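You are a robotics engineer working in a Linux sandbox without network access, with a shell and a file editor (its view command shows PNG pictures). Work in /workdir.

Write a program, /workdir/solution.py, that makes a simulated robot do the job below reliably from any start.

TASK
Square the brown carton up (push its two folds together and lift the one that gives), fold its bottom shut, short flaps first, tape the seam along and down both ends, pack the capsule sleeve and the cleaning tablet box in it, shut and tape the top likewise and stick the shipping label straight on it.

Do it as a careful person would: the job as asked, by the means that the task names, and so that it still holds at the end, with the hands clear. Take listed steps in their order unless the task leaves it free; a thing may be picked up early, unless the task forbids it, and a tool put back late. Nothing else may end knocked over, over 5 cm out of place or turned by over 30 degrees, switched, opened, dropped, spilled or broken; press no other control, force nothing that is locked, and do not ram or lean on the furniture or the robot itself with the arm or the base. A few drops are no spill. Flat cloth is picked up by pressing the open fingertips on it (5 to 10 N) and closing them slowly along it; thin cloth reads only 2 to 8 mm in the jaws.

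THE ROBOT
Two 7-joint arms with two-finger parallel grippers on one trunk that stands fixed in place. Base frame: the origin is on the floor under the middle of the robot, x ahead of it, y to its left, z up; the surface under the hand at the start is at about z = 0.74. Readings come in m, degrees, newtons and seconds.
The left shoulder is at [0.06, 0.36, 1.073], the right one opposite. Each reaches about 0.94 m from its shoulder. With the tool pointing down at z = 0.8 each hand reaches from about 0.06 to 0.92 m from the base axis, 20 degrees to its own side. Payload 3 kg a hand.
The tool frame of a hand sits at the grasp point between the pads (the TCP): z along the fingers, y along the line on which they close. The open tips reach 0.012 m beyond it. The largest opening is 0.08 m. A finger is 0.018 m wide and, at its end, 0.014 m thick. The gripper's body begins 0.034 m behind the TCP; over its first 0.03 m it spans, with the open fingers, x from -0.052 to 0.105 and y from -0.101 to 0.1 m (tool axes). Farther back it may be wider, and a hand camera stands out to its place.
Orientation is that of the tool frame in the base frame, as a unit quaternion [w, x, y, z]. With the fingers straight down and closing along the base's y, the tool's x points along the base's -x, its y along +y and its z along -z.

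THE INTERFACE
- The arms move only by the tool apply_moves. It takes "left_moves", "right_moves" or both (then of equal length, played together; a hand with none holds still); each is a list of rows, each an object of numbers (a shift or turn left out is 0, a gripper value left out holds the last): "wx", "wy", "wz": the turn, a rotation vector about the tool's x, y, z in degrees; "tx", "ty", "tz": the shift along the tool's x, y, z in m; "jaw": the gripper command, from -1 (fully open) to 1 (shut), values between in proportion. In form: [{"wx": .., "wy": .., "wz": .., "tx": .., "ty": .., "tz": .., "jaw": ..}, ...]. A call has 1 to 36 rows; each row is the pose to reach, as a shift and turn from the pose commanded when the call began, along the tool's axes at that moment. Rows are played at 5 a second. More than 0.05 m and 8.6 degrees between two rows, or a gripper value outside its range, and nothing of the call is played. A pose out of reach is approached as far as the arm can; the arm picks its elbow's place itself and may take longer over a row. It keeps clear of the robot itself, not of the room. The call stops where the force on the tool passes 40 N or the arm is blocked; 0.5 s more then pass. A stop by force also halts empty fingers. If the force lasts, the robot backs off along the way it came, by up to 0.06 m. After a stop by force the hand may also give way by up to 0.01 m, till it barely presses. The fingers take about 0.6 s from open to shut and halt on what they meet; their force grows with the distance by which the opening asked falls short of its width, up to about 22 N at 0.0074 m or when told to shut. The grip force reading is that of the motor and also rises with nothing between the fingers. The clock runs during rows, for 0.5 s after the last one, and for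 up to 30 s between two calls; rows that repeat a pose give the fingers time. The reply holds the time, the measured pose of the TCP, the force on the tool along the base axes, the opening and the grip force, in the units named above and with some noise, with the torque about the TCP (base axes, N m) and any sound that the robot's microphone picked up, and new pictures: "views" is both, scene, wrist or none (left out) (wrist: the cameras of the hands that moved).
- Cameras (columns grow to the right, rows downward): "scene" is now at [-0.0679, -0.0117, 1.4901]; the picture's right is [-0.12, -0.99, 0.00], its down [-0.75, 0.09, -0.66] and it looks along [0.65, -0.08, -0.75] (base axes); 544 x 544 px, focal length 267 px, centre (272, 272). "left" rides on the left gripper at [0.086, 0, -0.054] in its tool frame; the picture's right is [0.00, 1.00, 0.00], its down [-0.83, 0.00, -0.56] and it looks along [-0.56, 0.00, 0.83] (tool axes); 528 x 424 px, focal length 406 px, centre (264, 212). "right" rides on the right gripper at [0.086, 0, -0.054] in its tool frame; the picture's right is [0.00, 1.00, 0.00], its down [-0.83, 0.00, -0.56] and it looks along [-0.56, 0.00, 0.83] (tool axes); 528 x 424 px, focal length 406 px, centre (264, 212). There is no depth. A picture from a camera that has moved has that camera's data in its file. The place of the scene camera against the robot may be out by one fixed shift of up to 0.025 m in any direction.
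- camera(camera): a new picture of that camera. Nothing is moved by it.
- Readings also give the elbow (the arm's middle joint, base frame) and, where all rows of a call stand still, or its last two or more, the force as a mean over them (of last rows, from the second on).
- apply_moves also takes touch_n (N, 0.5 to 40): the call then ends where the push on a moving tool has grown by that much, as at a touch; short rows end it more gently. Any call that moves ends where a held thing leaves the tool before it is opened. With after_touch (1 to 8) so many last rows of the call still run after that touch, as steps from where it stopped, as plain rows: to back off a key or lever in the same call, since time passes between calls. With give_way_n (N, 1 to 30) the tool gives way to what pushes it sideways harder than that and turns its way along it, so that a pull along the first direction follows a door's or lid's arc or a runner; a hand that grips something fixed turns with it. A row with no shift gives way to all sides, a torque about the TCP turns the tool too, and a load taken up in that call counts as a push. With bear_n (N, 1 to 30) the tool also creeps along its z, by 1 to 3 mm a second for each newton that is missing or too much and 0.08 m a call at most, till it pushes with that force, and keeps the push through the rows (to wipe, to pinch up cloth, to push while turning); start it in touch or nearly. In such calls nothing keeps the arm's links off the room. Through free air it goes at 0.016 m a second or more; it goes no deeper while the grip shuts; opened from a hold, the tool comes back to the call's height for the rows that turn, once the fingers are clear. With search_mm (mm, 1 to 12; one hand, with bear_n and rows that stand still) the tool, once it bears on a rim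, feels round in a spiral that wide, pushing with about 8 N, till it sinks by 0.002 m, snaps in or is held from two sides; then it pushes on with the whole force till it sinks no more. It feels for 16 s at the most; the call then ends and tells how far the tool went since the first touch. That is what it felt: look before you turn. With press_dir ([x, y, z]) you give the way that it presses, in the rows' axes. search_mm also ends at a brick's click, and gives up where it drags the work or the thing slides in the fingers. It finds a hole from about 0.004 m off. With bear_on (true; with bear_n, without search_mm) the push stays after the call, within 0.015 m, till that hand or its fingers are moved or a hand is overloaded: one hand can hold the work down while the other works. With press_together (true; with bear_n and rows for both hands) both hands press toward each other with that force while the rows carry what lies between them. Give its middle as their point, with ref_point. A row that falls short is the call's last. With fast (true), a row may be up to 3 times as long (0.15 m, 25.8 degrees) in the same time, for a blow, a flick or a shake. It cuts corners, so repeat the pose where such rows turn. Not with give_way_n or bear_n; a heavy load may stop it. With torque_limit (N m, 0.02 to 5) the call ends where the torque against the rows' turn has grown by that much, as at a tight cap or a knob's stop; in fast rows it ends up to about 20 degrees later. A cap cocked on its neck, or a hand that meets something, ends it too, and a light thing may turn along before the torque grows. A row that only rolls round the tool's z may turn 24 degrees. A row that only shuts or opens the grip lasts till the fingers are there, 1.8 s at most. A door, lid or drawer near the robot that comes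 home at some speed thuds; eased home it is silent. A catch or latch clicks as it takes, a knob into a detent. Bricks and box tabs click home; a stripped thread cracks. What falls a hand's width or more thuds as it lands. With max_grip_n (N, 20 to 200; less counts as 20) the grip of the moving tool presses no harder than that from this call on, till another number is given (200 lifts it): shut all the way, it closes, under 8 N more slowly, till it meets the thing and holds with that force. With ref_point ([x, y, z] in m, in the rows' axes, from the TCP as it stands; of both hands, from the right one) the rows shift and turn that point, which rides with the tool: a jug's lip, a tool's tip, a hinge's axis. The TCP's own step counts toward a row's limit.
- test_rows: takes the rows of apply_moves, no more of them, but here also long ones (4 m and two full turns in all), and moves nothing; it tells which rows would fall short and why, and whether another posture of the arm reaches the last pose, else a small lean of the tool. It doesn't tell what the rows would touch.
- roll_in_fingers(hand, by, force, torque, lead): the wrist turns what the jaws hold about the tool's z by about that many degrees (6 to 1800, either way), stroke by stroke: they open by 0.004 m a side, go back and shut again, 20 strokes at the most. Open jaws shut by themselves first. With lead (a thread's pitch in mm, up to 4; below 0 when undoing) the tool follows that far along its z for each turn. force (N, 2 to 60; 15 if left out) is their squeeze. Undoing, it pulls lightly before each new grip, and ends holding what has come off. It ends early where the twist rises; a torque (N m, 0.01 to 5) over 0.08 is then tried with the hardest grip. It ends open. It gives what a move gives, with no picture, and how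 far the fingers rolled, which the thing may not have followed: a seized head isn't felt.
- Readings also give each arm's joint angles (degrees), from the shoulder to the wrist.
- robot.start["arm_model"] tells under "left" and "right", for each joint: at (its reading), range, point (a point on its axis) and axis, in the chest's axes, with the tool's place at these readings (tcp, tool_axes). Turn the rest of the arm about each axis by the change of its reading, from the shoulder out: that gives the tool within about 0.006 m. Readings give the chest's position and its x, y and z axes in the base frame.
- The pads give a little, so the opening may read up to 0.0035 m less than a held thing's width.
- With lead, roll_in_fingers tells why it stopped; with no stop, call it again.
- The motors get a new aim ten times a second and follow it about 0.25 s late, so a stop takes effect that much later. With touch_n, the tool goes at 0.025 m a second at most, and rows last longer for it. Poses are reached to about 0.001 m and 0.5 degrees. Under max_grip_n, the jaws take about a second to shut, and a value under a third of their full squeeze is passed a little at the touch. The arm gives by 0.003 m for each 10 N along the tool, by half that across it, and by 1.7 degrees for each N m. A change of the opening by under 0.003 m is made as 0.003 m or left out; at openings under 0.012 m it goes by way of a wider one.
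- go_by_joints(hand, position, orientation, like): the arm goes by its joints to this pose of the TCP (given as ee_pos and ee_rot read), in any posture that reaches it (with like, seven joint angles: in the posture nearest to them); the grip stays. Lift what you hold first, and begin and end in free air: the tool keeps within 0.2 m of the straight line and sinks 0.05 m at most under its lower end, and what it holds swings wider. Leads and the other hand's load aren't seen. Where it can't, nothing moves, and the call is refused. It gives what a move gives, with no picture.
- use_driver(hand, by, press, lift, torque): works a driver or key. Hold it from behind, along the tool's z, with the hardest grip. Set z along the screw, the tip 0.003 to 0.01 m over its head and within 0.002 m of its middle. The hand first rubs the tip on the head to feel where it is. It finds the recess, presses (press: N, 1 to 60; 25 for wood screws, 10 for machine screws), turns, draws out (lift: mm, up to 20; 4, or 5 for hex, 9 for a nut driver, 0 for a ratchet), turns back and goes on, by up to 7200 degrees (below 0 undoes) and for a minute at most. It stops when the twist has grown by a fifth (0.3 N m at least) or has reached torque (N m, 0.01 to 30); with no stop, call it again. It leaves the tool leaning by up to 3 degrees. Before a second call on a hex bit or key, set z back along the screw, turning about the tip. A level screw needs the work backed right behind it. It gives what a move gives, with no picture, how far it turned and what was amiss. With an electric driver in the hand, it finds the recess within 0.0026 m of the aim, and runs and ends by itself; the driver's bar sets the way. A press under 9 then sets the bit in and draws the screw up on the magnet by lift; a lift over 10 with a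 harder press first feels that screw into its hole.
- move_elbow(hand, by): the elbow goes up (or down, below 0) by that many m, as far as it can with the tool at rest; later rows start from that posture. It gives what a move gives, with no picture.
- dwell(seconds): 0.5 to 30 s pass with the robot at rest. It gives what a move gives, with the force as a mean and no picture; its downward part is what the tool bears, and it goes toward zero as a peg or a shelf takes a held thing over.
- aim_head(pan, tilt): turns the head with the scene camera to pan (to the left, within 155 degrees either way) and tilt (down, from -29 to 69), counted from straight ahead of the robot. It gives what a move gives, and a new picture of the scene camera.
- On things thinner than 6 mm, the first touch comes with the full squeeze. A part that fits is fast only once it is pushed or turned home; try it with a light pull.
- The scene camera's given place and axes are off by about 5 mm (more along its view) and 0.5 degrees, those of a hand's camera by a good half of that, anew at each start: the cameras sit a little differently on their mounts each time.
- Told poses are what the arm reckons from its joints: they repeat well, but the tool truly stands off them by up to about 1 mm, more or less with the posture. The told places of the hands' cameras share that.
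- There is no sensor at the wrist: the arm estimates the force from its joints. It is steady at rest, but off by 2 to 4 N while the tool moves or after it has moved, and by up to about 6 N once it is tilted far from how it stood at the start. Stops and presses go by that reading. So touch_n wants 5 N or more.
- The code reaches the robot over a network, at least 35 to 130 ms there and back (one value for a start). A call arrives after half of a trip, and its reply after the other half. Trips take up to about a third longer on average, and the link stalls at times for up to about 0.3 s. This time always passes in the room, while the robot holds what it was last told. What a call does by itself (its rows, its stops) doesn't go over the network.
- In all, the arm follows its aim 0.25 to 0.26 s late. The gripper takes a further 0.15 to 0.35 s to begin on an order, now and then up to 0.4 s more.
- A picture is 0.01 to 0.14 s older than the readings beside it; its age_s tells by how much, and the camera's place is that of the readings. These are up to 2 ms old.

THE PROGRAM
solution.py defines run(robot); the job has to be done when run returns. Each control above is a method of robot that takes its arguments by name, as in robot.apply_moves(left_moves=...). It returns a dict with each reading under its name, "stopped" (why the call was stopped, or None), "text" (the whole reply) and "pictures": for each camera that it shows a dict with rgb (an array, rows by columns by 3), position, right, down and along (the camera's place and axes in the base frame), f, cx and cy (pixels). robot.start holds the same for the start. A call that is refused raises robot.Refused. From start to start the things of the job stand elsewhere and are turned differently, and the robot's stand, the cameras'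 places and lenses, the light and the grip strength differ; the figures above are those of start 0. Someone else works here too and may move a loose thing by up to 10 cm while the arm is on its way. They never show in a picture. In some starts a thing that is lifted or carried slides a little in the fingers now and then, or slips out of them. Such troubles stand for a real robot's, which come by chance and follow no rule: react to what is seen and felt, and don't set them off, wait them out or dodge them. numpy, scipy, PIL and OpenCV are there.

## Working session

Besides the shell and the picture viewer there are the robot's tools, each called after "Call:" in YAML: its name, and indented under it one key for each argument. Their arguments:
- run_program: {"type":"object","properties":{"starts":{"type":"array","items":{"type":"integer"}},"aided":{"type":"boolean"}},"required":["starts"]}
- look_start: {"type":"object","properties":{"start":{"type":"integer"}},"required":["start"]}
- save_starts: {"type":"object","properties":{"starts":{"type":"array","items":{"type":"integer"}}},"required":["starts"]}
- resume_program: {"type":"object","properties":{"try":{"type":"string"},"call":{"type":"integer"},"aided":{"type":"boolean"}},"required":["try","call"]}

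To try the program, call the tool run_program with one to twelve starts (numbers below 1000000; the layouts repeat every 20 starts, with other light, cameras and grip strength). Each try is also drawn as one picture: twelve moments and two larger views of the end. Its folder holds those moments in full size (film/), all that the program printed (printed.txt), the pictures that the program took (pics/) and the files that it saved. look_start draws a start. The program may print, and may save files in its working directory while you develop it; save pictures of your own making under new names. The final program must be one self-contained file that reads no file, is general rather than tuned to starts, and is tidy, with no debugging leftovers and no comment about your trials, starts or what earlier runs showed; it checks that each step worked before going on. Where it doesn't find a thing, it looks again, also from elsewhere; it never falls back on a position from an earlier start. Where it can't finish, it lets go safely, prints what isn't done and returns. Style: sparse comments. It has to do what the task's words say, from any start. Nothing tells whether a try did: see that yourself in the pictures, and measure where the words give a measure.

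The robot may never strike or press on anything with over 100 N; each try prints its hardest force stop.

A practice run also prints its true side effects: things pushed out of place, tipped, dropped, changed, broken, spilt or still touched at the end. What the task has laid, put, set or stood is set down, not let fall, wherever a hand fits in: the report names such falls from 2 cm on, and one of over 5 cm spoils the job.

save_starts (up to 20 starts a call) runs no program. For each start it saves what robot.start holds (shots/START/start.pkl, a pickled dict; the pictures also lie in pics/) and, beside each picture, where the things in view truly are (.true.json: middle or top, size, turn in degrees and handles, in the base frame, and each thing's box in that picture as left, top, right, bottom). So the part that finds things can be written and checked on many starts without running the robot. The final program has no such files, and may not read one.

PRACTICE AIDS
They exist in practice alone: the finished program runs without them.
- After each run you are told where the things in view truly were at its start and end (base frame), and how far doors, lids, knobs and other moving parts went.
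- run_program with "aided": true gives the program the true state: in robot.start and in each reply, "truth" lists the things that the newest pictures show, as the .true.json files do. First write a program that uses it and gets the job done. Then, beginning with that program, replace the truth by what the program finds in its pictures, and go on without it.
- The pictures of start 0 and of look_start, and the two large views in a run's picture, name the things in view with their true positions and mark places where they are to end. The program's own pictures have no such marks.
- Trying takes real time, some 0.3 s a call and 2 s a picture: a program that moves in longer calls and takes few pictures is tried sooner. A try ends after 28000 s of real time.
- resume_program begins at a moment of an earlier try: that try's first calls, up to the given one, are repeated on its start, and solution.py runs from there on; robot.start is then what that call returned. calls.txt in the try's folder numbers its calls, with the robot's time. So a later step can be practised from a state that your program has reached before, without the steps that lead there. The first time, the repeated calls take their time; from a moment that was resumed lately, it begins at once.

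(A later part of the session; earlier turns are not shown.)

```bash
cd /workdir && ./mkfinal.py && cat src/a_base.py src/b_motion.py
```

```text
1476 lines
import collections
import contextlib
import itertools
from functools import partial

import cv2
import numpy as np
from scipy import ndimage
from scipy.spatial.transform import Rotation, Slerp

X, Y, Z = np.eye(3)
L, R = "left", "right"
HANDS = (L, R)
SIDE, OTHER = {L: 1, R: -1}, {L: R, R: L}
TABLE, MIDDLE = 0.74, -0.08

# A place is (x, y, yaw). The carton's x runs across its seam, its y along it.
HALF = np.array([0.0735, 0.1035, 0.0528])
FLAP = 0.071
UPSIDE_DOWN, LYING, UPRIGHT = TABLE + 0.121, TABLE + 0.0735, TABLE + 0.053
SLEEVE, TABLETS, GUN, LABEL, CARTON = "capsule sleeve", "tablet box", "tape gun", "label", "carton"
SIZE = {SLEEVE: (0.15, 0.04, 0.04), TABLETS: (0.11, 0.045, 0.035)}
LABEL_HALF, LABEL_Z, LABEL_ACROSS = (0.057, 0.038), TABLE + 0.075, 0.028


class Failed(Exception):
    pass


class FellShort(Failed):
    pass


def V(*a):
    return np.array(a, float)


def unit(v):
    return np.asarray(v, float) / np.linalg.norm(v)


def rot(axis, degrees):
    x, y, z = axis
    k, a = np.array([[0, -z, y], [z, 0, -x], [-y, x, 0]]), np.radians(degrees)
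    return np.eye(3) + np.sin(a) * k + (1 - np.cos(a)) * k @ k


def frame(z, x):
    z = unit(z)
    x = unit(x - z * (x @ z))
    return np.column_stack([x, np.cross(z, x), z])


def down(yaw=0.0):
    return rot(Z, yaw) @ np.diag([-1.0, 1.0, -1.0])


def turn_between(a, b):
    return np.degrees(np.arccos(np.clip((np.trace(a.T @ b) - 1) / 2, -1, 1)))


def wrap(angle, period=360):
    return (angle + period / 2) % period - period / 2


def ramp(x, a, b):
    return float(np.clip((x - a) / (b - a), 0, 1))


def steps(a, b, size):
    return np.linspace(a, b, int(np.ceil(abs(b - a) / size)) + 1)[1:]


def part_way(a, b, k):
    return np.asarray(a) + (np.asarray(b) - a) * k


def axes(place, z=0.0):
    return V(place[0], place[1], z), rot(Z, place[2])


def placed(points, place):
    origin, K = axes(place)
    return origin + points @ K.T


def shifted(pose, by):
    return pose[0] + by, pose[1]


def block(xs, ys, zs):
    return np.array(list(itertools.product(xs, ys, zs)), float)


class Arm:
    """Kinematics, to choose postures that keep the elbow up and the joints off their limits."""

    def __init__(self, model, chest):
        self.q0 = np.radians(model["at"])
        self.low, self.high = np.radians(model["range"]).T
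        self.low[3] = max(self.low[3], np.radians(35))
        self.points = np.array(model["point"]) + chest
        self.axes = np.array([unit(a) for a in model["axis"]])
        self.tcp = np.array(model["tcp"]) + chest
        self.tool = Rotation.from_matrix(np.array(model["tool_axes"]).T).as_matrix()

    def forward(self, q):
        r, t, points, spins = np.eye(3), np.zeros(3), [], []
        for point, axis, angle in zip(self.points, self.axes, np.degrees(q - self.q0)):
            points.append(r @ point + t)
            spins.append(r @ axis)
            m = rot(spins[-1], angle)
            r, t = m @ r, m @ (t - points[-1]) + points[-1]
        p = r @ self.tcp + t
        return p, r @ self.tool, np.vstack([np.cross(spins, p - points).T, 0.3 * np.transpose(spins)])

    def solve(self, pose, q, rounds):
        for _ in range(rounds):
            at, tool, jac = self.forward(q)
            miss = np.r_[pose[0] - at, 0.3 * Rotation.from_matrix(pose[1] @ tool.T).as_rotvec()]
            if np.linalg.norm(miss) < 3e-4:
                break
            dq = jac.T @ np.linalg.solve(jac @ jac.T + 1e-4 * np.eye(6), miss)
            q = np.clip(q + dq * min(1, 0.4 / abs(dq).max()), self.low, self.high)
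        return q, np.linalg.norm(miss)

    def follow(self, poses, q):
        """The least distance from a joint limit along the poses, in degrees, and the last posture."""
        least = 180.0
        for pose in poses[:1] + path(poses[0], poses[1:], 0.07, 16):
            q, miss = self.solve(pose, q, 12)
            least = min(least, np.degrees(np.minimum(q - self.low, self.high - q)).min() - 1000 * miss)
            if least < -10:
                break
        return least, q

    def posture(self, poses):
        """A natural posture at poses[0] from which the arm can follow them all, and its margin."""
        found = []
        for twist, roll in itertools.product((0, 70, -70), (-150, -45, 60)):
            q = np.radians([20, 10, 0, 130, twist, 60, roll])
            for _ in range(3):
                q[2] = 0
                q, miss = self.solve(poses[0], q, 15)
            if all(abs(q - other).max() > 0.3 for other in found):
                found.append(q)
        margins = [self.follow(poses, q)[0] for q in found]
        costs = [abs(q[2]) + abs(q[0]) / 2 + max(0, abs(q[4]) - 1.8) + max(0, -q[5]) / 2 - min(m, 20) / 50 + 3 * (m < 0)
                 for q, m in zip(found, margins)]
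        return found[np.argmin(costs)], margins[np.argmin(costs)]

    def leading_to(self, poses, like, joint):
        """The posture at poses[0] from which the arm gets to the last pose with one joint as in `like`."""
        q = np.radians(like)
        for _ in range(10):
            q[joint] = np.radians(like[joint])
            q = self.solve(poses[-1], q, 15)[0]
        return self.follow(poses[::-1], q)[::-1]


def between(a, b, shares):
    turns = Slerp([0, 1], Rotation.from_matrix([a[1], b[1]]))(shares).as_matrix()
    return [(a[0] + (b[0] - a[0]) * k, r) for k, r in zip(shares, turns)]


def path(start, poses, step, turn=8.0):
    out = []
    for a, b in zip([start, *poses], poses):
        n = int(max(np.linalg.norm(b[0] - a[0]) / step, turn_between(a[1], b[1]) / turn) + 0.99)
        out += between(a, b, np.linspace(0, 1, n + 1)[1:]) if n else []
    return out or list(poses[-1:])


def nearest(poses, pose):
    return np.argmin([np.linalg.norm(p - pose[0]) + 0.003 * turn_between(r, pose[1]) for p, r in poses])


def levelled(pose):
    """The pose at a height for travelling: over the things, with the wrist under the lamp."""
    return V(*pose[0][:2], np.clip(pose[0][2], 1.03, 1.06)), pose[1]


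class Bot:
    def __init__(self, robot):
        self.robot, self.last, self.heard = robot, robot.start, ""
        self.arms = {h: Arm(robot.start["arm_model"][h], np.array(robot.start["chest position"])) for h in HANDS}
        self.aim = {h: self.pose(h) for h in HANDS}

    def pose(self, h):
        w, x, y, z = self.last[h + "_ee_rot"]
        return V(*self.last[h + "_ee_pos"]), Rotation.from_quat([x, y, z, w]).as_matrix()

    def force(self, h):
        return V(*self.last[h + "_contact_force"])

    def joints(self, h):
        return np.radians(self.last[h + "_joint angles"])

    def gap(self, h):
        return self.last[h + "_finger_gap"]

    def sync(self, *hands):
        self.aim.update({h: self.pose(h) for h in hands})

    def take(self, reply, touching=False):
        self.last = reply
        self.heard += " ".join(line for line in reply["text"].split("\n") if "heard" in line)
        if reply["stopped"]:
            self.sync(*HANDS)
            if not touching:
                raise Failed(f"the arm was stopped: {reply['stopped']}")

    def rows(self, h, poses, gaps):
        at, tool = self.aim[h]
        rows = []
        for (p, r), gap in zip(poses, gaps):
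            move = (*tool.T @ (p - at), *np.degrees(Rotation.from_matrix(tool.T @ r).as_rotvec()))
            rows.append(dict(zip(("tx", "ty", "tz", "wx", "wy", "wz"), map(float, move))))
            if gap is not None:
                rows[-1]["jaw"] = float(np.clip(1 - gap / 0.04, -1, 1))
        return rows

    def play(self, paths, gaps=None, **options):
        """Plays one pose a row for each hand in paths; gaps holds an opening, or one for each row."""
        count = max(map(len, paths.values()))
        paths = {h: poses + poses[-1:] * (count - len(poses)) for h, poses in paths.items()}
        gaps = {h: np.broadcast_to((gaps or {}).get(h), count) for h in paths}
        for i in range(0, count, 36):
            moves = {h + "_moves": self.rows(h, poses[i:i + 36], gaps[h][i:]) for h, poses in paths.items()}
            self.aim.update({h: poses[i:i + 36][-1] for h, poses in paths.items()})
            self.take(self.robot.apply_moves(**moves, **options), "touch_n" in options)
            if self.last["stopped"]:
                return
            for h in paths:
                (p, r), (aim, tool) = self.pose(h), self.aim[h]
                if np.linalg.norm(p - aim) > 0.015 or turn_between(r, tool) > 6:
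                    self.sync(*HANDS)
                    raise FellShort(f"the {h} arm fell short")

    def creep(self, h, *poses, step=0.004, gap=None, **options):
        self.play({h: path(self.aim[h], poses, step)}, {h: gap}, **options)

    def lower(self, h, pose, slack=0.004):
        self.creep(h, pose, step=0.005, touch_n=10)
        if np.linalg.norm(self.aim[h][0] - pose[0]) > slack:
            raise Failed(f"the {h} hand met something")

    def move_all(self, routes, gaps=None, step=0.045):
        paths = {}
        for h, poses in routes.items():
            *early, before, end = [self.aim[h]] + path(self.aim[h], poses, step)
            paths[h] = (early + [before])[1:] + between(before, end, (0.6, 0.9, 1.0))
        self.play(paths, gaps)

    def move(self, h, *poses, step=0.045, gap=None):
        self.move_all({h: poses}, {h: gap}, step)

    def jaws(self, h, gap):
        self.play({h: [self.aim[h]] * 6}, {h: gap})

    def dwell(self, seconds):
        self.take(self.robot.dwell(seconds=seconds))

    def turn_joints(self, h, pose, posture):
        x, y, z, w = Rotation.from_matrix(pose[1]).as_quat().tolist()
        try:
            reply = self.robot.go_by_joints(hand=h, position=pose[0].tolist(), orientation=[w, x, y, z], like=np.degrees(posture).tolist())
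        except self.robot.Refused:
            way = [self.arms[h].forward(part_way(self.joints(h), posture, k)) for k in steps(0, 0.9, 0.1)]
            return self.move(h, *map(levelled, way), pose)
        self.aim[h] = pose
        self.take(reply)

    def drawn_in(self, h, pose, posture):
        """The pose moved toward the arm's own shoulder as far as this posture allows, and the posture there."""
        x, y, _ = pose[0]
        for share in (1, 0.6, 0.3, 0):
            near = shifted(pose, share * V(min(0, 0.5 - x), SIDE[h] * max(0, 0.2 - SIDE[h] * (y - MIDDLE)), 0))
            slack, q = self.arms[h].follow([pose, near], posture)
            if slack > 5:
                break
        return near, q

    def enter(self, routes, gaps=None, like=None):
        """Takes each hand over the things to the first of its poses, in a posture that suits them all."""
        ways = {}
        for h in sorted(routes, key=lambda h: abs(self.aim[h][0][1] - MIDDLE)):
            arm, poses = self.arms[h], [levelled(routes[h][0]), *routes[h]]
            best, margin = arm.posture(poses) if like is None else arm.leading_to(poses, *like)
            aside, posture = self.drawn_in(h, poses[0], best)
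            way = [levelled(self.aim[h])] + [aside] * (len(routes) > 1)
            on_the_way, q = arm.follow([self.aim[h], *way, poses[0]], self.joints(h))
            if on_the_way < 2 or abs(q - best).max() > (0.1 if like else 0.35) or arm.follow(poses, q)[0] < min(15, margin - 2):
                with contextlib.suppress(FellShort):
                    self.move(h, way[0])
                    if way[0][0][0] > 0.52:
                        self.move(h, self.drawn_in(h, way[0], self.joints(h))[0])
                self.turn_joints(h, aside, posture)
                way = []
            elif len(routes) > 1:
                self.move(h, *way)
                way = []
            ways[h] = way + poses[:2]
        self.move_all(ways, gaps)
```

```bash
cd /workdir && cat src/c_vision.py src/d_poses.py
```

```text
CAMERA_AT = V(0.086, 0, -0.054)
CAMERA_AXES = np.array([[0, 1, 0], [-0.8264, 0, -0.5631], [-0.5631, 0, 0.8264]])
# Two edges at which a finger's dark tip meets its white shank: tool frame, y from the pad.
FINGER_EDGES = np.array([[[0.009, 0.0091, 0.0093], [0.009, 0.0091, -0.0053]], [[0.009, 0.008, -0.0053], [0.0, 0.0082, -0.0053]]])


def disc(x, y, radius, zs):
    return np.array([(x + radius * np.cos(a), y + radius * np.sin(a), z) for a in np.arange(16) * np.pi / 8 for z in zs])


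def flat_shape():
    return [block((-0.121, 0.121), (-0.1715, 0.1715), (TABLE, TABLE + 0.008))]


def tube_shape(lean=0.0, far=0.121):
    points = block((-0.121, far), (-HALF[1], HALF[1]), (TABLE, TABLE + 2 * HALF[0]))
    return [points + np.outer(points[:, 2] - LYING, np.tan(np.radians(lean)) * Y)]


def box_shape(z, short=90.0, long=90.0):
    """The standing carton with its middle at height z and its upper flaps folded in by these angles."""
    parts = [block((-HALF[0], HALF[0]), (-HALF[1], HALF[1]), (TABLE, z + 0.05))]
    for angle, out, reach, width, up in ((short, Y, 0.1025, 0.068, 0.0465), (long, X, 0.0725, 0.1, 0.051)):
        a = np.radians(min(angle, 90))
        for s in (-1, 1):
            parts.append(np.array([(z + up + d * np.cos(a)) * Z + s * (reach - d * np.sin(a)) * out + w * np.cross(Z, out)
                                   for d in (0, FLAP) for w in (-width, width)]))
    return parts


def gun_shape():
    return [block((-0.058, 0.069), (-0.01, 0.01), (TABLE + 0.016, TABLE + 0.042)), disc(0.13, 0.026, 0.037, [TABLE + 0.055])]


def goods_shape(name):
    length, width, height = SIZE[name]
    return [block((-length / 2, length / 2), (-width / 2, width / 2), (TABLE, TABLE + height))]


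def label_shape(z=LABEL_Z):
    return [block((-LABEL_HALF[0], LABEL_HALF[0]), (-LABEL_HALF[1], LABEL_HALF[1]), [z])]


def feeder_shape():
    return [block((-0.034, 0.086), (-0.059, 0.059), (TABLE, LABEL_Z - 0.001))] + label_shape()


def within(x, low, high, soft=0.05):
    return np.clip(0.5 + np.minimum(x - low, high - x) / (2 * soft), 0, 1)


def climb(score, start, stride, halvings):
    at, stride = np.array(start, float), np.array(stride, float)
    best = score(at)
    for _ in range(halvings):
        for _ in range(12):
            before = best
            for move in filter(any, (*np.diag(stride), *np.diag(-stride))):
                rating = score(at + move)
                if rating > best:
                    at, best = at + move, rating
            if best == before:
                break
        stride /= 2
    return at, best


def greys(picture, blur):
    return cv2.GaussianBlur(np.log(picture["rgb"].astype(np.float32).mean(2) + 8), (0, 0), blur)


def pixels_at(image, picture, rays):
    pixels = rays[..., :2] / rays[..., 2:] * picture["f"] + (picture["cx"], picture["cy"]) - 0.5
    return cv2.remap(image, np.float32(pixels), None, cv2.INTER_LINEAR, borderMode=cv2.BORDER_REPLICATE)


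class Lens:
    """What is learnt about one camera: the table's tint in it, and how it sits off its told place."""

    def __init__(self):
        self.tint, self.shift, self.tilt = None, np.zeros(3), np.eye(3)

    def place(self, picture):
        told = np.array([picture["right"], picture["down"], picture["along"]], float)
        return np.array(picture["position"]) + self.shift @ told, self.tilt @ told

    def calibrate(self, pictures, gap):
        for _ in range(2):
            self.find_shift(pictures, gap)
            self.find_tilt(pictures)
        self.find_shift(pictures, gap)

    def find_shift(self, pictures, gap):
        picture, grey = pictures[0], np.mean([greys(picture, 0.8) for picture in pictures], 0)
        edge = np.vstack([np.linspace(*ends, 16)[1:-1] for ends in FINGER_EDGES]) + gap / 2 * Y
        sides = [(np.vstack([edge + k * Y, (edge + k * Y) * (1, -1, 1)]) - CAMERA_AT) @ CAMERA_AXES.T for k in (4e-4, -4e-4)]

        def contrast(shifts):
            light, dark = (pixels_at(grey, picture, (points - np.reshape(shifts, (-1, 1, 3))) @ self.tilt.T) for points in sides)
            return np.clip(light - dark, -1, 1.2).mean(1)

        across = np.linspace(-0.007, 0.007, 29)
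        shifts = block(across, across, 2 * across)
        shift, rating = climb(lambda v: contrast(v)[0], shifts[contrast(shifts).argmax()], (3e-4, 3e-4, 6e-4), 4)
        if rating > 0.4:
            self.shift = shift

    def find_tilt(self, pictures):
        """Two pictures from one place, rolled about the line of sight, agree only under the true tilt."""
        details = [greys(picture, 1.2) - greys(picture, 5) for picture in pictures]
        (eye, axes_now), across = self.place(pictures[0]), np.linspace(-0.36, 0.36, 140)
        rays = block(across, across, [1])
        rays = rays[np.hypot(*rays.T[:2]) < 0.36] @ axes_now
        points = eye + rays * (TABLE - eye[2]) / rays[:, 2:]

        def agreement(angles):
            self.tilt = rot(X, angles[0]) @ rot(Y, angles[1])
            places = [self.place(picture) for picture in pictures]
            return np.corrcoef([pixels_at(detail, picture, (points[None] - at) @ turn.T)[0]
                                for detail, picture, (at, turn) in zip(details, pictures, places)])[0, 1]

        angles, rating = climb(agreement, (0, 0), (0.3, 0.3), 6)
        agreement(angles * (rating > 0.5))


class View:
    def __init__(self, picture, lens, edge=0.0, gap=0.08):
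        self.eye, self.axes = lens.place(picture)
        self.f, self.centre = picture["f"], V(picture["cx"], picture["cy"]) - 0.5
        self.rgb = rgb = cv2.GaussianBlur(picture["rgb"].astype(np.float32), (0, 0), 0.7) + 4
        self.shape = rgb.shape[:2]
        tint = np.log(rgb[..., ::2] / rgb[..., 1:2])
        ground = self.on_plane(np.dstack(np.indices(self.shape)[::-1]), TABLE)
        fingers = [block((-0.011, 0.011), (s * (gap / 2 - 0.003), s * (gap / 2 + 0.024)), (0.014, -0.034)) for s in (-1, 1)]
        fingers = self.draw([self.eye + ((part - CAMERA_AT) @ CAMERA_AXES.T - lens.shift) @ self.axes for part in fingers], (0, 0, 0))
        self.over_table = (ground[..., 0] > edge) & (fingers == 0)
        if lens.tint is None:
            sample = tint[(abs(ground[..., 0] - 0.6) < 0.22) & (abs(ground[..., 1]) < 0.6)]
            sample = sample[within(sample[:, 1] - sample[:, 0], 0.1, 0.7) > 0.5]
            lens.tint = np.median(sample, 0)
            for _ in range(3):
                lens.tint = np.median(sample[np.linalg.norm(sample - lens.tint, axis=1) < 0.1], 0)
        red, blue = np.moveaxis(tint - lens.tint, 2, 0)
        overexposed = rgb[..., 2] > 254
        self.table = within(red, -0.17, 0.07, 0.025) * np.maximum(within(blue, -0.07, 0.2, 0.025), overexposed)
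        self.light = rgb[..., 1] / min(165, np.median(rgb[..., 1][self.table >= min(0.5, self.table.max())]))
        neutral = within(red, 0.05, 0.3, 0.025) * within(blue, -0.32, -0.05, 0.025)
        bright = within(self.light, 1.35, 9, 0.15)
        self.colours = {
            CARTON: within(red, 0.2, 0.85) * within(blue, -1.6, -0.3),
            GUN: within(red, 0.88, 3, 0.1) * within(blue, -0.62, 0.1, 0.1),
            "purple": within(red, 0.25, 2) * within(blue, 0.1, 2),
            "stripe": within(red, -3, -0.3) * within(blue, 0.1, 2),
            "grey": neutral,
            LABEL: neutral * bright}
        glare = bright * within(red, 0.05, 0.6) * within(blue, -0.28, 2)
        self.colours[SLEEVE] = np.maximum(self.colours["purple"], glare)
        self.colours[TABLETS] = np.maximum(within(red, -3, -0.17), neutral * within(self.light, 0.55, 9, 0.1))
        scale = self.f / abs(self.eye[2] - TABLE)
        inner = ndimage.distance_transform_edt(cv2.blur(self.table, (5, 5)) < 0.5) > 0.07 * scale
        large = ndimage.distance_transform_edt(~inner) < 0.07 * scale + 2 if inner.any() else inner
        beside_paper = ndimage.distance_transform_edt(cv2.blur(neutral, (5, 5)) < 0.7) < 0.03 * scale
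        self.weights = {SLEEVE: 1 - 0.5 * glare, CARTON: 1 - 0.7 * beside_paper}
        self.colours[TABLETS] = np.maximum(self.colours[TABLETS] * ~large, within(red, -3, -0.17))
        for name, size in ((SLEEVE, 0.008), (TABLETS, 0.005), (LABEL, 0.008)):
            k = int(size * scale) // 2 * 2 + 3
            self.colours[name] = cv2.morphologyEx(self.colours[name], cv2.MORPH_CLOSE, np.ones((k, k)))

    def project(self, points):
        d = (points - self.eye) @ self.axes.T
        return self.centre + self.f * d[..., :2] / np.maximum(d[..., 2:], 0.02)

    def on_plane(self, pixels, z):
        rays = (pixels - self.centre) / self.f @ self.axes[:2] + self.axes[2]
        return self.eye + rays * (z - self.eye[2]) / np.minimum(rays[..., 2:], -1e-3)

    def sample(self, image, points):
        return cv2.remap(np.float32(image), np.float32(self.project(points)), None, cv2.INTER_LINEAR)

    def draw(self, parts, place):
        mask = np.zeros(self.shape, np.uint8)
        for part in parts:
            cv2.fillConvexPoly(mask, cv2.convexHull(np.int32(16 * self.project(placed(part, place)))), 1, shift=4)
        return mask

    def evidence(self, colour):
        """For each pixel, how much it speaks for (above 0) or against a thing of this colour being there."""
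        own, weight = self.colours[colour], self.weights.get(colour, 1)
        against = {LABEL: 1.0, CARTON: 0.25 + 0.75 * np.maximum(self.table, self.colours["grey"])}.get(colour, 0.25 + 0.75 * self.table)
        return cv2.GaussianBlur(np.float32((own * weight - (1 - own) * against) * self.over_table), (0, 0), 1.0)

    def fit(self, colour, shape, guesses, stride=(0.016, 0.016, 8), halvings=7, whole=True):
        """Lays the outline of shape(*rest) over that colour. Gives (x, y, yaw, *rest) and the match. Near ties go to the first guess."""
        evidence = self.evidence(colour)

        def score(v):
            mask = self.draw(shape(*v[3:]), v)
            return cv2.mean(evidence, mask)[0] * cv2.countNonZero(mask)

        results = [climb(score, guess, stride, 2) for guess in guesses]
        rough = max(results, key=lambda result: result[1] * (1.012 if result is results[0] else 1))[0]
        best = climb(score, rough, np.array(stride) / 4, halvings - 2)[0]
        parts = shape(*best[3:])
        return best, self.match(colour, parts, best) * (self.share_seen(parts, best) if whole else 1)

    def match(self, colour, parts, place):
        inside, own = self.draw(parts, place), np.float32(self.colours[colour])
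        rim = cv2.dilate(inside, np.ones((11, 11))) - cv2.dilate(inside, np.ones((3, 3)))
        return cv2.mean(own, inside * self.over_table)[0] * (1 - cv2.mean(own, rim * self.over_table)[0])

    def share_seen(self, parts, place):
        pixels = self.project(placed(np.vstack(parts), place))
        return np.mean(np.all((pixels > -10) & (pixels < V(*self.shape[::-1]) + 10), axis=1))

    def holds(self, name, carton):
        opening = self.draw([block((-0.07, 0.07), (-0.1, 0.1), [UPRIGHT + 0.05])], carton)
        colour = self.colours["purple"] if name == SLEEVE else self.colours["grey"] * (self.light > 0.4)
        return cv2.mean(np.float32(colour), opening)[0] > 0.045

    def tape_contrast(self, carton, side, z):
        """How much the middle of an end wall differs in colour from its flanks at this height."""
        def colour(xs):
            points = placed(block(xs, [side * HALF[1]], z + np.linspace(-0.005, 0.005, 11)), carton)
            return np.log(self.sample(self.rgb, points[None])[0].mean(0))

        middle, flank = np.linspace(-0.01, 0.01, 21), np.linspace(0.04, 0.055, 16)
        return np.linalg.norm(colour(middle) - (colour(flank) + colour(-flank)) / 2)

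    def table_starts(self):
        """For lines across the table, the x at which its top begins."""
        xs, ys = np.arange(0.1, 0.5, 0.002), np.arange(-0.6, 0.5, 0.02)
        points = block(xs, ys, [TABLE]).reshape(len(xs), len(ys), 3)
        top = self.sample(self.table, points) > 0.5
        first = np.argmax(ndimage.binary_opening(top, np.ones((12, 1))), 0)
        in_sight = self.sample(np.ones(self.shape), points)[first - 4, np.arange(len(ys))] > 0.99
        return list(xs[first][in_sight & (first > 4)])

    def blobs(self, colour, z, least):
        """The middles, at height z, of the largest patches of a colour within reach."""
        mask = np.uint8((self.colours[colour] > 0.5) & self.over_table)
        _, _, stats, middles = cv2.connectedComponentsWithStats(mask)
        points = self.on_plane(middles[1:], z)
        areas = stats[1:, 4] * (np.linalg.norm(points - self.eye, axis=1) / self.f) ** 2
        good = (areas > least) & (points[:, 0] < 0.85) & (abs(points[:, 1]) < 0.65)
        return points[good][np.argsort(-areas[good])][:5]

    def search(self, name, shape):
        """Looks all over the picture for a thing. Gives the best match and its place."""
        colour, least, turns = {CARTON: (CARTON, 0.012, (-45, 0, 45)), GUN: (GUN, 0.0012, range(0, 360, 30)),
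                                SLEEVE: ("purple", 0.0004, (0, 45, 90, 135)), TABLETS: ("stripe", 0.0001, (0, 45, 90, 135)),
                                LABEL: (LABEL, 0.002, (-60, 0, 60))}[name]
        rated = [(0.0, None)]
        for middle in self.blobs(colour, np.vstack(shape())[:, 2].mean(), least):
            offset = V(0.11, 0.02, 0) * (name == GUN)
            place, match = self.fit(name, shape, [(*(middle - rot(Z, a) @ offset)[:2], a) for a in turns], halvings=6)
            place[2] = wrap(place[2], 360 if name == GUN else 180)
            if name == LABEL:
                rim = self.draw(feeder_shape(), place) - self.draw(label_shape(), place)
                match *= cv2.mean(np.float32((self.light < 1.25) & (self.colours["grey"] + (self.light < 0.45) > 0.3)), rim)[0]
            rated.append((match, place))
        return max(rated, key=lambda result: result[0])


# Poses are (position, rotation) of a hand, in the axes of the thing that they work on.
LOOKOUT = {L: (V(0.35, 0.27, 1.25), rot(Z, -12) @ rot(Y, 12) @ down()),
           R: (V(0.35, -0.39, 1.25), rot(Z, 12) @ rot(Y, 12) @ down())}
HOME = {L: (V(0.38, 0.36, 1.06), down()), R: (V(0.38, -0.46, 1.06), down())}
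ASIDE = V(0.42, 0.54, 1.06), down()
GUN_GRIP, GUN_ROLLER = V(0.056, 0, 0), V(0.235, -0.033, 0)
GUN_TOOL = rot(Y, -17.5) @ down()
WRIST_CLEAR = (70, 25, -15, 125, 25, 0, -10), 6
ELBOW_OUT = (-90, -60, 115, 158, 120, 48, -88), 1


def on(place, pose):
    origin, K = axes(place)
    return origin + K @ pose[0], K @ pose[1]


def raised(pose, z):
    return V(*pose[0][:2], max(z, pose[0][2])), pose[1]


def touch(at, r, toward, gap=0.0, finger=0):
    """The pose in which the fingertips' leading corner, edge or face, seen along `toward`, lies at `at`."""
    corners = np.array([r @ V(x, side * (gap / 2 + y), 0.012) for x in (-0.009, 0.009) for y in (0, 0.014)
                        for side in (-1, 1) if side * finger >= 0])
    depth = corners @ toward
    weight = np.exp((depth - depth.max()) / 0.0007)
    lead = weight @ corners / weight.sum()
    return at - lead - toward * (depth.max() - lead @ toward), r


def view_pose(h, target, distance, lean=20):
    along = unit(V(np.tan(np.radians(lean)), -0.15 * SIDE[h], -1))
    r = frame(along, Y) @ CAMERA_AXES
    return target - distance * along - r @ CAMERA_AT, r


def rolled(pose, angle):
    """The hand turned about its camera's line of sight."""
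    r = pose[1] @ rot(unit(CAMERA_AXES[2]), angle)
    return pose[0] + (pose[1] - r) @ CAMERA_AT, r


def square_pose(h, a, push=0.0, press=0.003):
    """The end walls have risen by a degrees. The left hand backs one fold, the right one hooks the other."""
    fold, s = V(0, 0.17 - 0.06 * ramp(a, 30, 75), TABLE), np.radians(a)
    if h == L:
        tilt, away = 7 + 23 * ramp(a, 30, 70), ramp(a, 105, 130)
        r = rot(X, -tilt) @ down(-90)
        out = max(0, 0.012 - 0.08 / np.tan(np.radians(min(a, 105)))) + 0.1 * away
        up = 0.001 + 0.018 * np.sin(np.radians(tilt)) + 0.003 * ramp(a, 15, 30) + 0.12 * away
        return fold + V(0, out, up) - r @ V(-0.009, 0, 0.012), r
    tilt = 10 - 5 * ramp(a, 55, 85) - 5 * ramp(a, 100, 120)
    r = rot(X, tilt) @ down()
    along = -0.2 - 0.14 * np.cos(s) + push + (0.002 - push) * ramp(a, 5, 30)
    up = 0.0036 + 0.14 * np.sin(s) + (0.0035 - 0.046 * np.sin(np.radians(tilt)) - press) * ramp(a, 70, 95)
    return fold + V(0, along, up) - r @ V(0, -0.023, 0.012), r


# Quarter turns of the carton: its middle's height before and after, where it is clamped, the hands' first pitch.
FLIPS = ((LYING, UPSIDE_DOWN, V(-0.015, 0, 0.02), -30), (UPSIDE_DOWN, LYING, V(-0.03, 0, 0), -35),
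         (LYING, UPRIGHT, V(-0.03, 0, 0.02), -50))


def flip_pose(h, flip, k, lift=0.0, out=-0.002):
    before, after, grip, pitch = flip
    s, a = SIDE[h], 90 * k * (before != after)
    height = TABLE + (before - TABLE) * np.cos(np.radians(a)) + (after - TABLE) * np.sin(np.radians(a)) + lift
    r = rot(Y, pitch + a) @ rot(X, s * 28) @ frame(-s * Y, Z) @ rot(X, -10 if h == L else 14)
    return touch(rot(Y, a) @ grip + V(0, s * (HALF[1] + out), height), r, -s * Y)


def flap_pose(hinge, inward, angle, r, reach, off, gap, finger=0):
    a = np.radians(angle)
    normal = np.sin(a) * Z - np.cos(a) * inward
    return touch(hinge + reach * (np.cos(a) * Z + np.sin(a) * inward) + (0.00175 + off) * normal, r, -normal, gap, finger)


def short_pose(z, h, a, off=0.0):
    s = SIDE[h]
    r = rot(X, -s * np.interp(a, (0, 90, 135), (35, 25, 20))) @ down()
    return flap_pose(V(-0.008, s * 0.102, z + 0.0465), -s * Y, a, r, 0.038, off, 0.08, -s)


def long_pose(z, h, a, off=0.0):
    s, lean = -SIDE[h], np.interp(a, (-65, -25, 10), (0, 15, 30))
    r, hinge = rot(Y, s * lean) @ down(90 + 90 * s), V(s * 0.072, 0, z + 0.051)
    if a < -lean:
        return hinge + FLAP * rot(Y, -s * a) @ Z + r @ V(0.0105 + off, 0, 0.001), r
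    return flap_pose(hinge, -s * X, a, r, np.interp(a, (40, 70), (0.058, 0.042)), off, 0.06)


def spread_pose(z, h, a, off=0.0):
    s = -SIDE[h]
    r = rot(Y, s * np.interp(a, (30, 90), (30, 18))) @ down(90 + 90 * s)
    off += 0.013 * np.tan(np.radians(max(0, 30 - a)))
    return flap_pose(V(s * 0.072, 0, z + 0.051), s * X, a, r, np.interp(a, (30, 70), (0.058, 0.05)), off, 0.06)


def hold_pose(z, along, up):
    return touch(V(0, along, z + HALF[2] + up), rot(Z, -45) @ rot(Y, -28) @ down(), -Z, 0.06)


def gun_grasp(roll=0):
    return GUN_GRIP + (TABLE + 0.029) * Z, rot(X, roll) @ GUN_TOOL


def gun_pose(z, along, up, pitch=-85, slid=0.0):
    """The roller's axis lies over the seam at y = along, `up` above the carton's top."""
    x = rot(X, -pitch) @ -Y
    gun = np.column_stack([x, np.cross(X, x), X])
    return V(0, along, z + HALF[2] + up) + gun @ (GUN_GRIP - GUN_ROLLER - slid * X), gun @ GUN_TOOL


def gun_detour(z):
    """From the right, behind the hand that holds the flaps, to the left end wall."""
    ways = [(V(x, y, 1.065), rot(Y, a) @ GUN_TOOL) for x, y, a in ((0.12, -0.28, 45), (0.11, 0.07, 45), (0.06, 0.16, 62))]
    return ways + [gun_pose(z, 0.15, 0), gun_pose(z, 0.138, -0.045)]


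def end_view(h, z):
    r = rot(X, -20 * SIDE[h]) @ down(-90 * SIDE[h])
    return V(0, SIDE[h] * HALF[1], z + 0.02) - r @ (0.2 * CAMERA_AXES[2] + CAMERA_AT), r


def grasp_pose(name, lean=28, roll=0):
    """Near the thing's rear end and leaning back from the rest of it, or more upright and nearer its middle."""
    length, _, height = SIZE[name]
    at = V((0.016 - length / 2) * lean / 28, 0, TABLE + height / 2) + rot(X, roll) @ Z * (height / 2 - 0.004)
    return at, rot(X, roll) @ rot(Y, -lean) @ down(180)


def pack_pose(side, end, z):
    return V(side * 0.023, -end * 0.035, z), rot(Y, -side * 6) @ down(-90 * end)


def pinch_pose(h, swing, at, pitch=45):
    """Fingers one above the other, pitched down along x and swung to their arm's side, with their tips at `at`."""
    r = frame(rot(Y, pitch) @ X, -SIDE[h] * Y) @ rot(Y, swing)
    return at - 0.012 * r[:, 2], r


def peel_poses(h, swing, label, pitch):
    """Up to the label's free end, bending it up as the fingers close, and off the feeder."""
    bent = [pinch_pose(h, swing, V(-0.019, 0, LABEL_Z + 0.005 * k) - (0.02 + 1e-4 * swing) * rot(Y, k * pitch) @ X, pitch)
            for k in np.linspace(0, 1, 8)]
    before = [shifted(bent[0], up * Z - 0.04 * rot(Y, pitch) @ X) for up in (0.04, 0)]
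    return [on(label, pose) for pose in before + bent + [shifted(bent[-1], V(-0.03, 0, up)) for up in (0.06, 0.16)]]


def lay_poses(h, swing, carton):
    """The label's loose end touches down, the rest is drawn out flat, and the fingers slide off it."""
    far_end = (LABEL_ACROSS, -SIDE[h] * LABEL_HALF[0], -90 * SIDE[h])
    tips = ((0.06, 0.15), (0.058, 0.085), (0.063, 0.075), (0.078, 0.055), (0.088, 0.035), (0.09, 0.02), (0.12, 0.02), (0.14, 0.12))
    return [on(carton, on(far_end, pinch_pose(h, swing, V(-back, 0, UPRIGHT + HALF[2] + up)))) for back, up in tips]


def dab_pose(h, along, up):
    s = SIDE[h]
    return touch(V(LABEL_ACROSS, s * along, UPRIGHT + HALF[2] + up), rot(X, -22 * s) @ down(-90 * s), -Z, 0.03)
```

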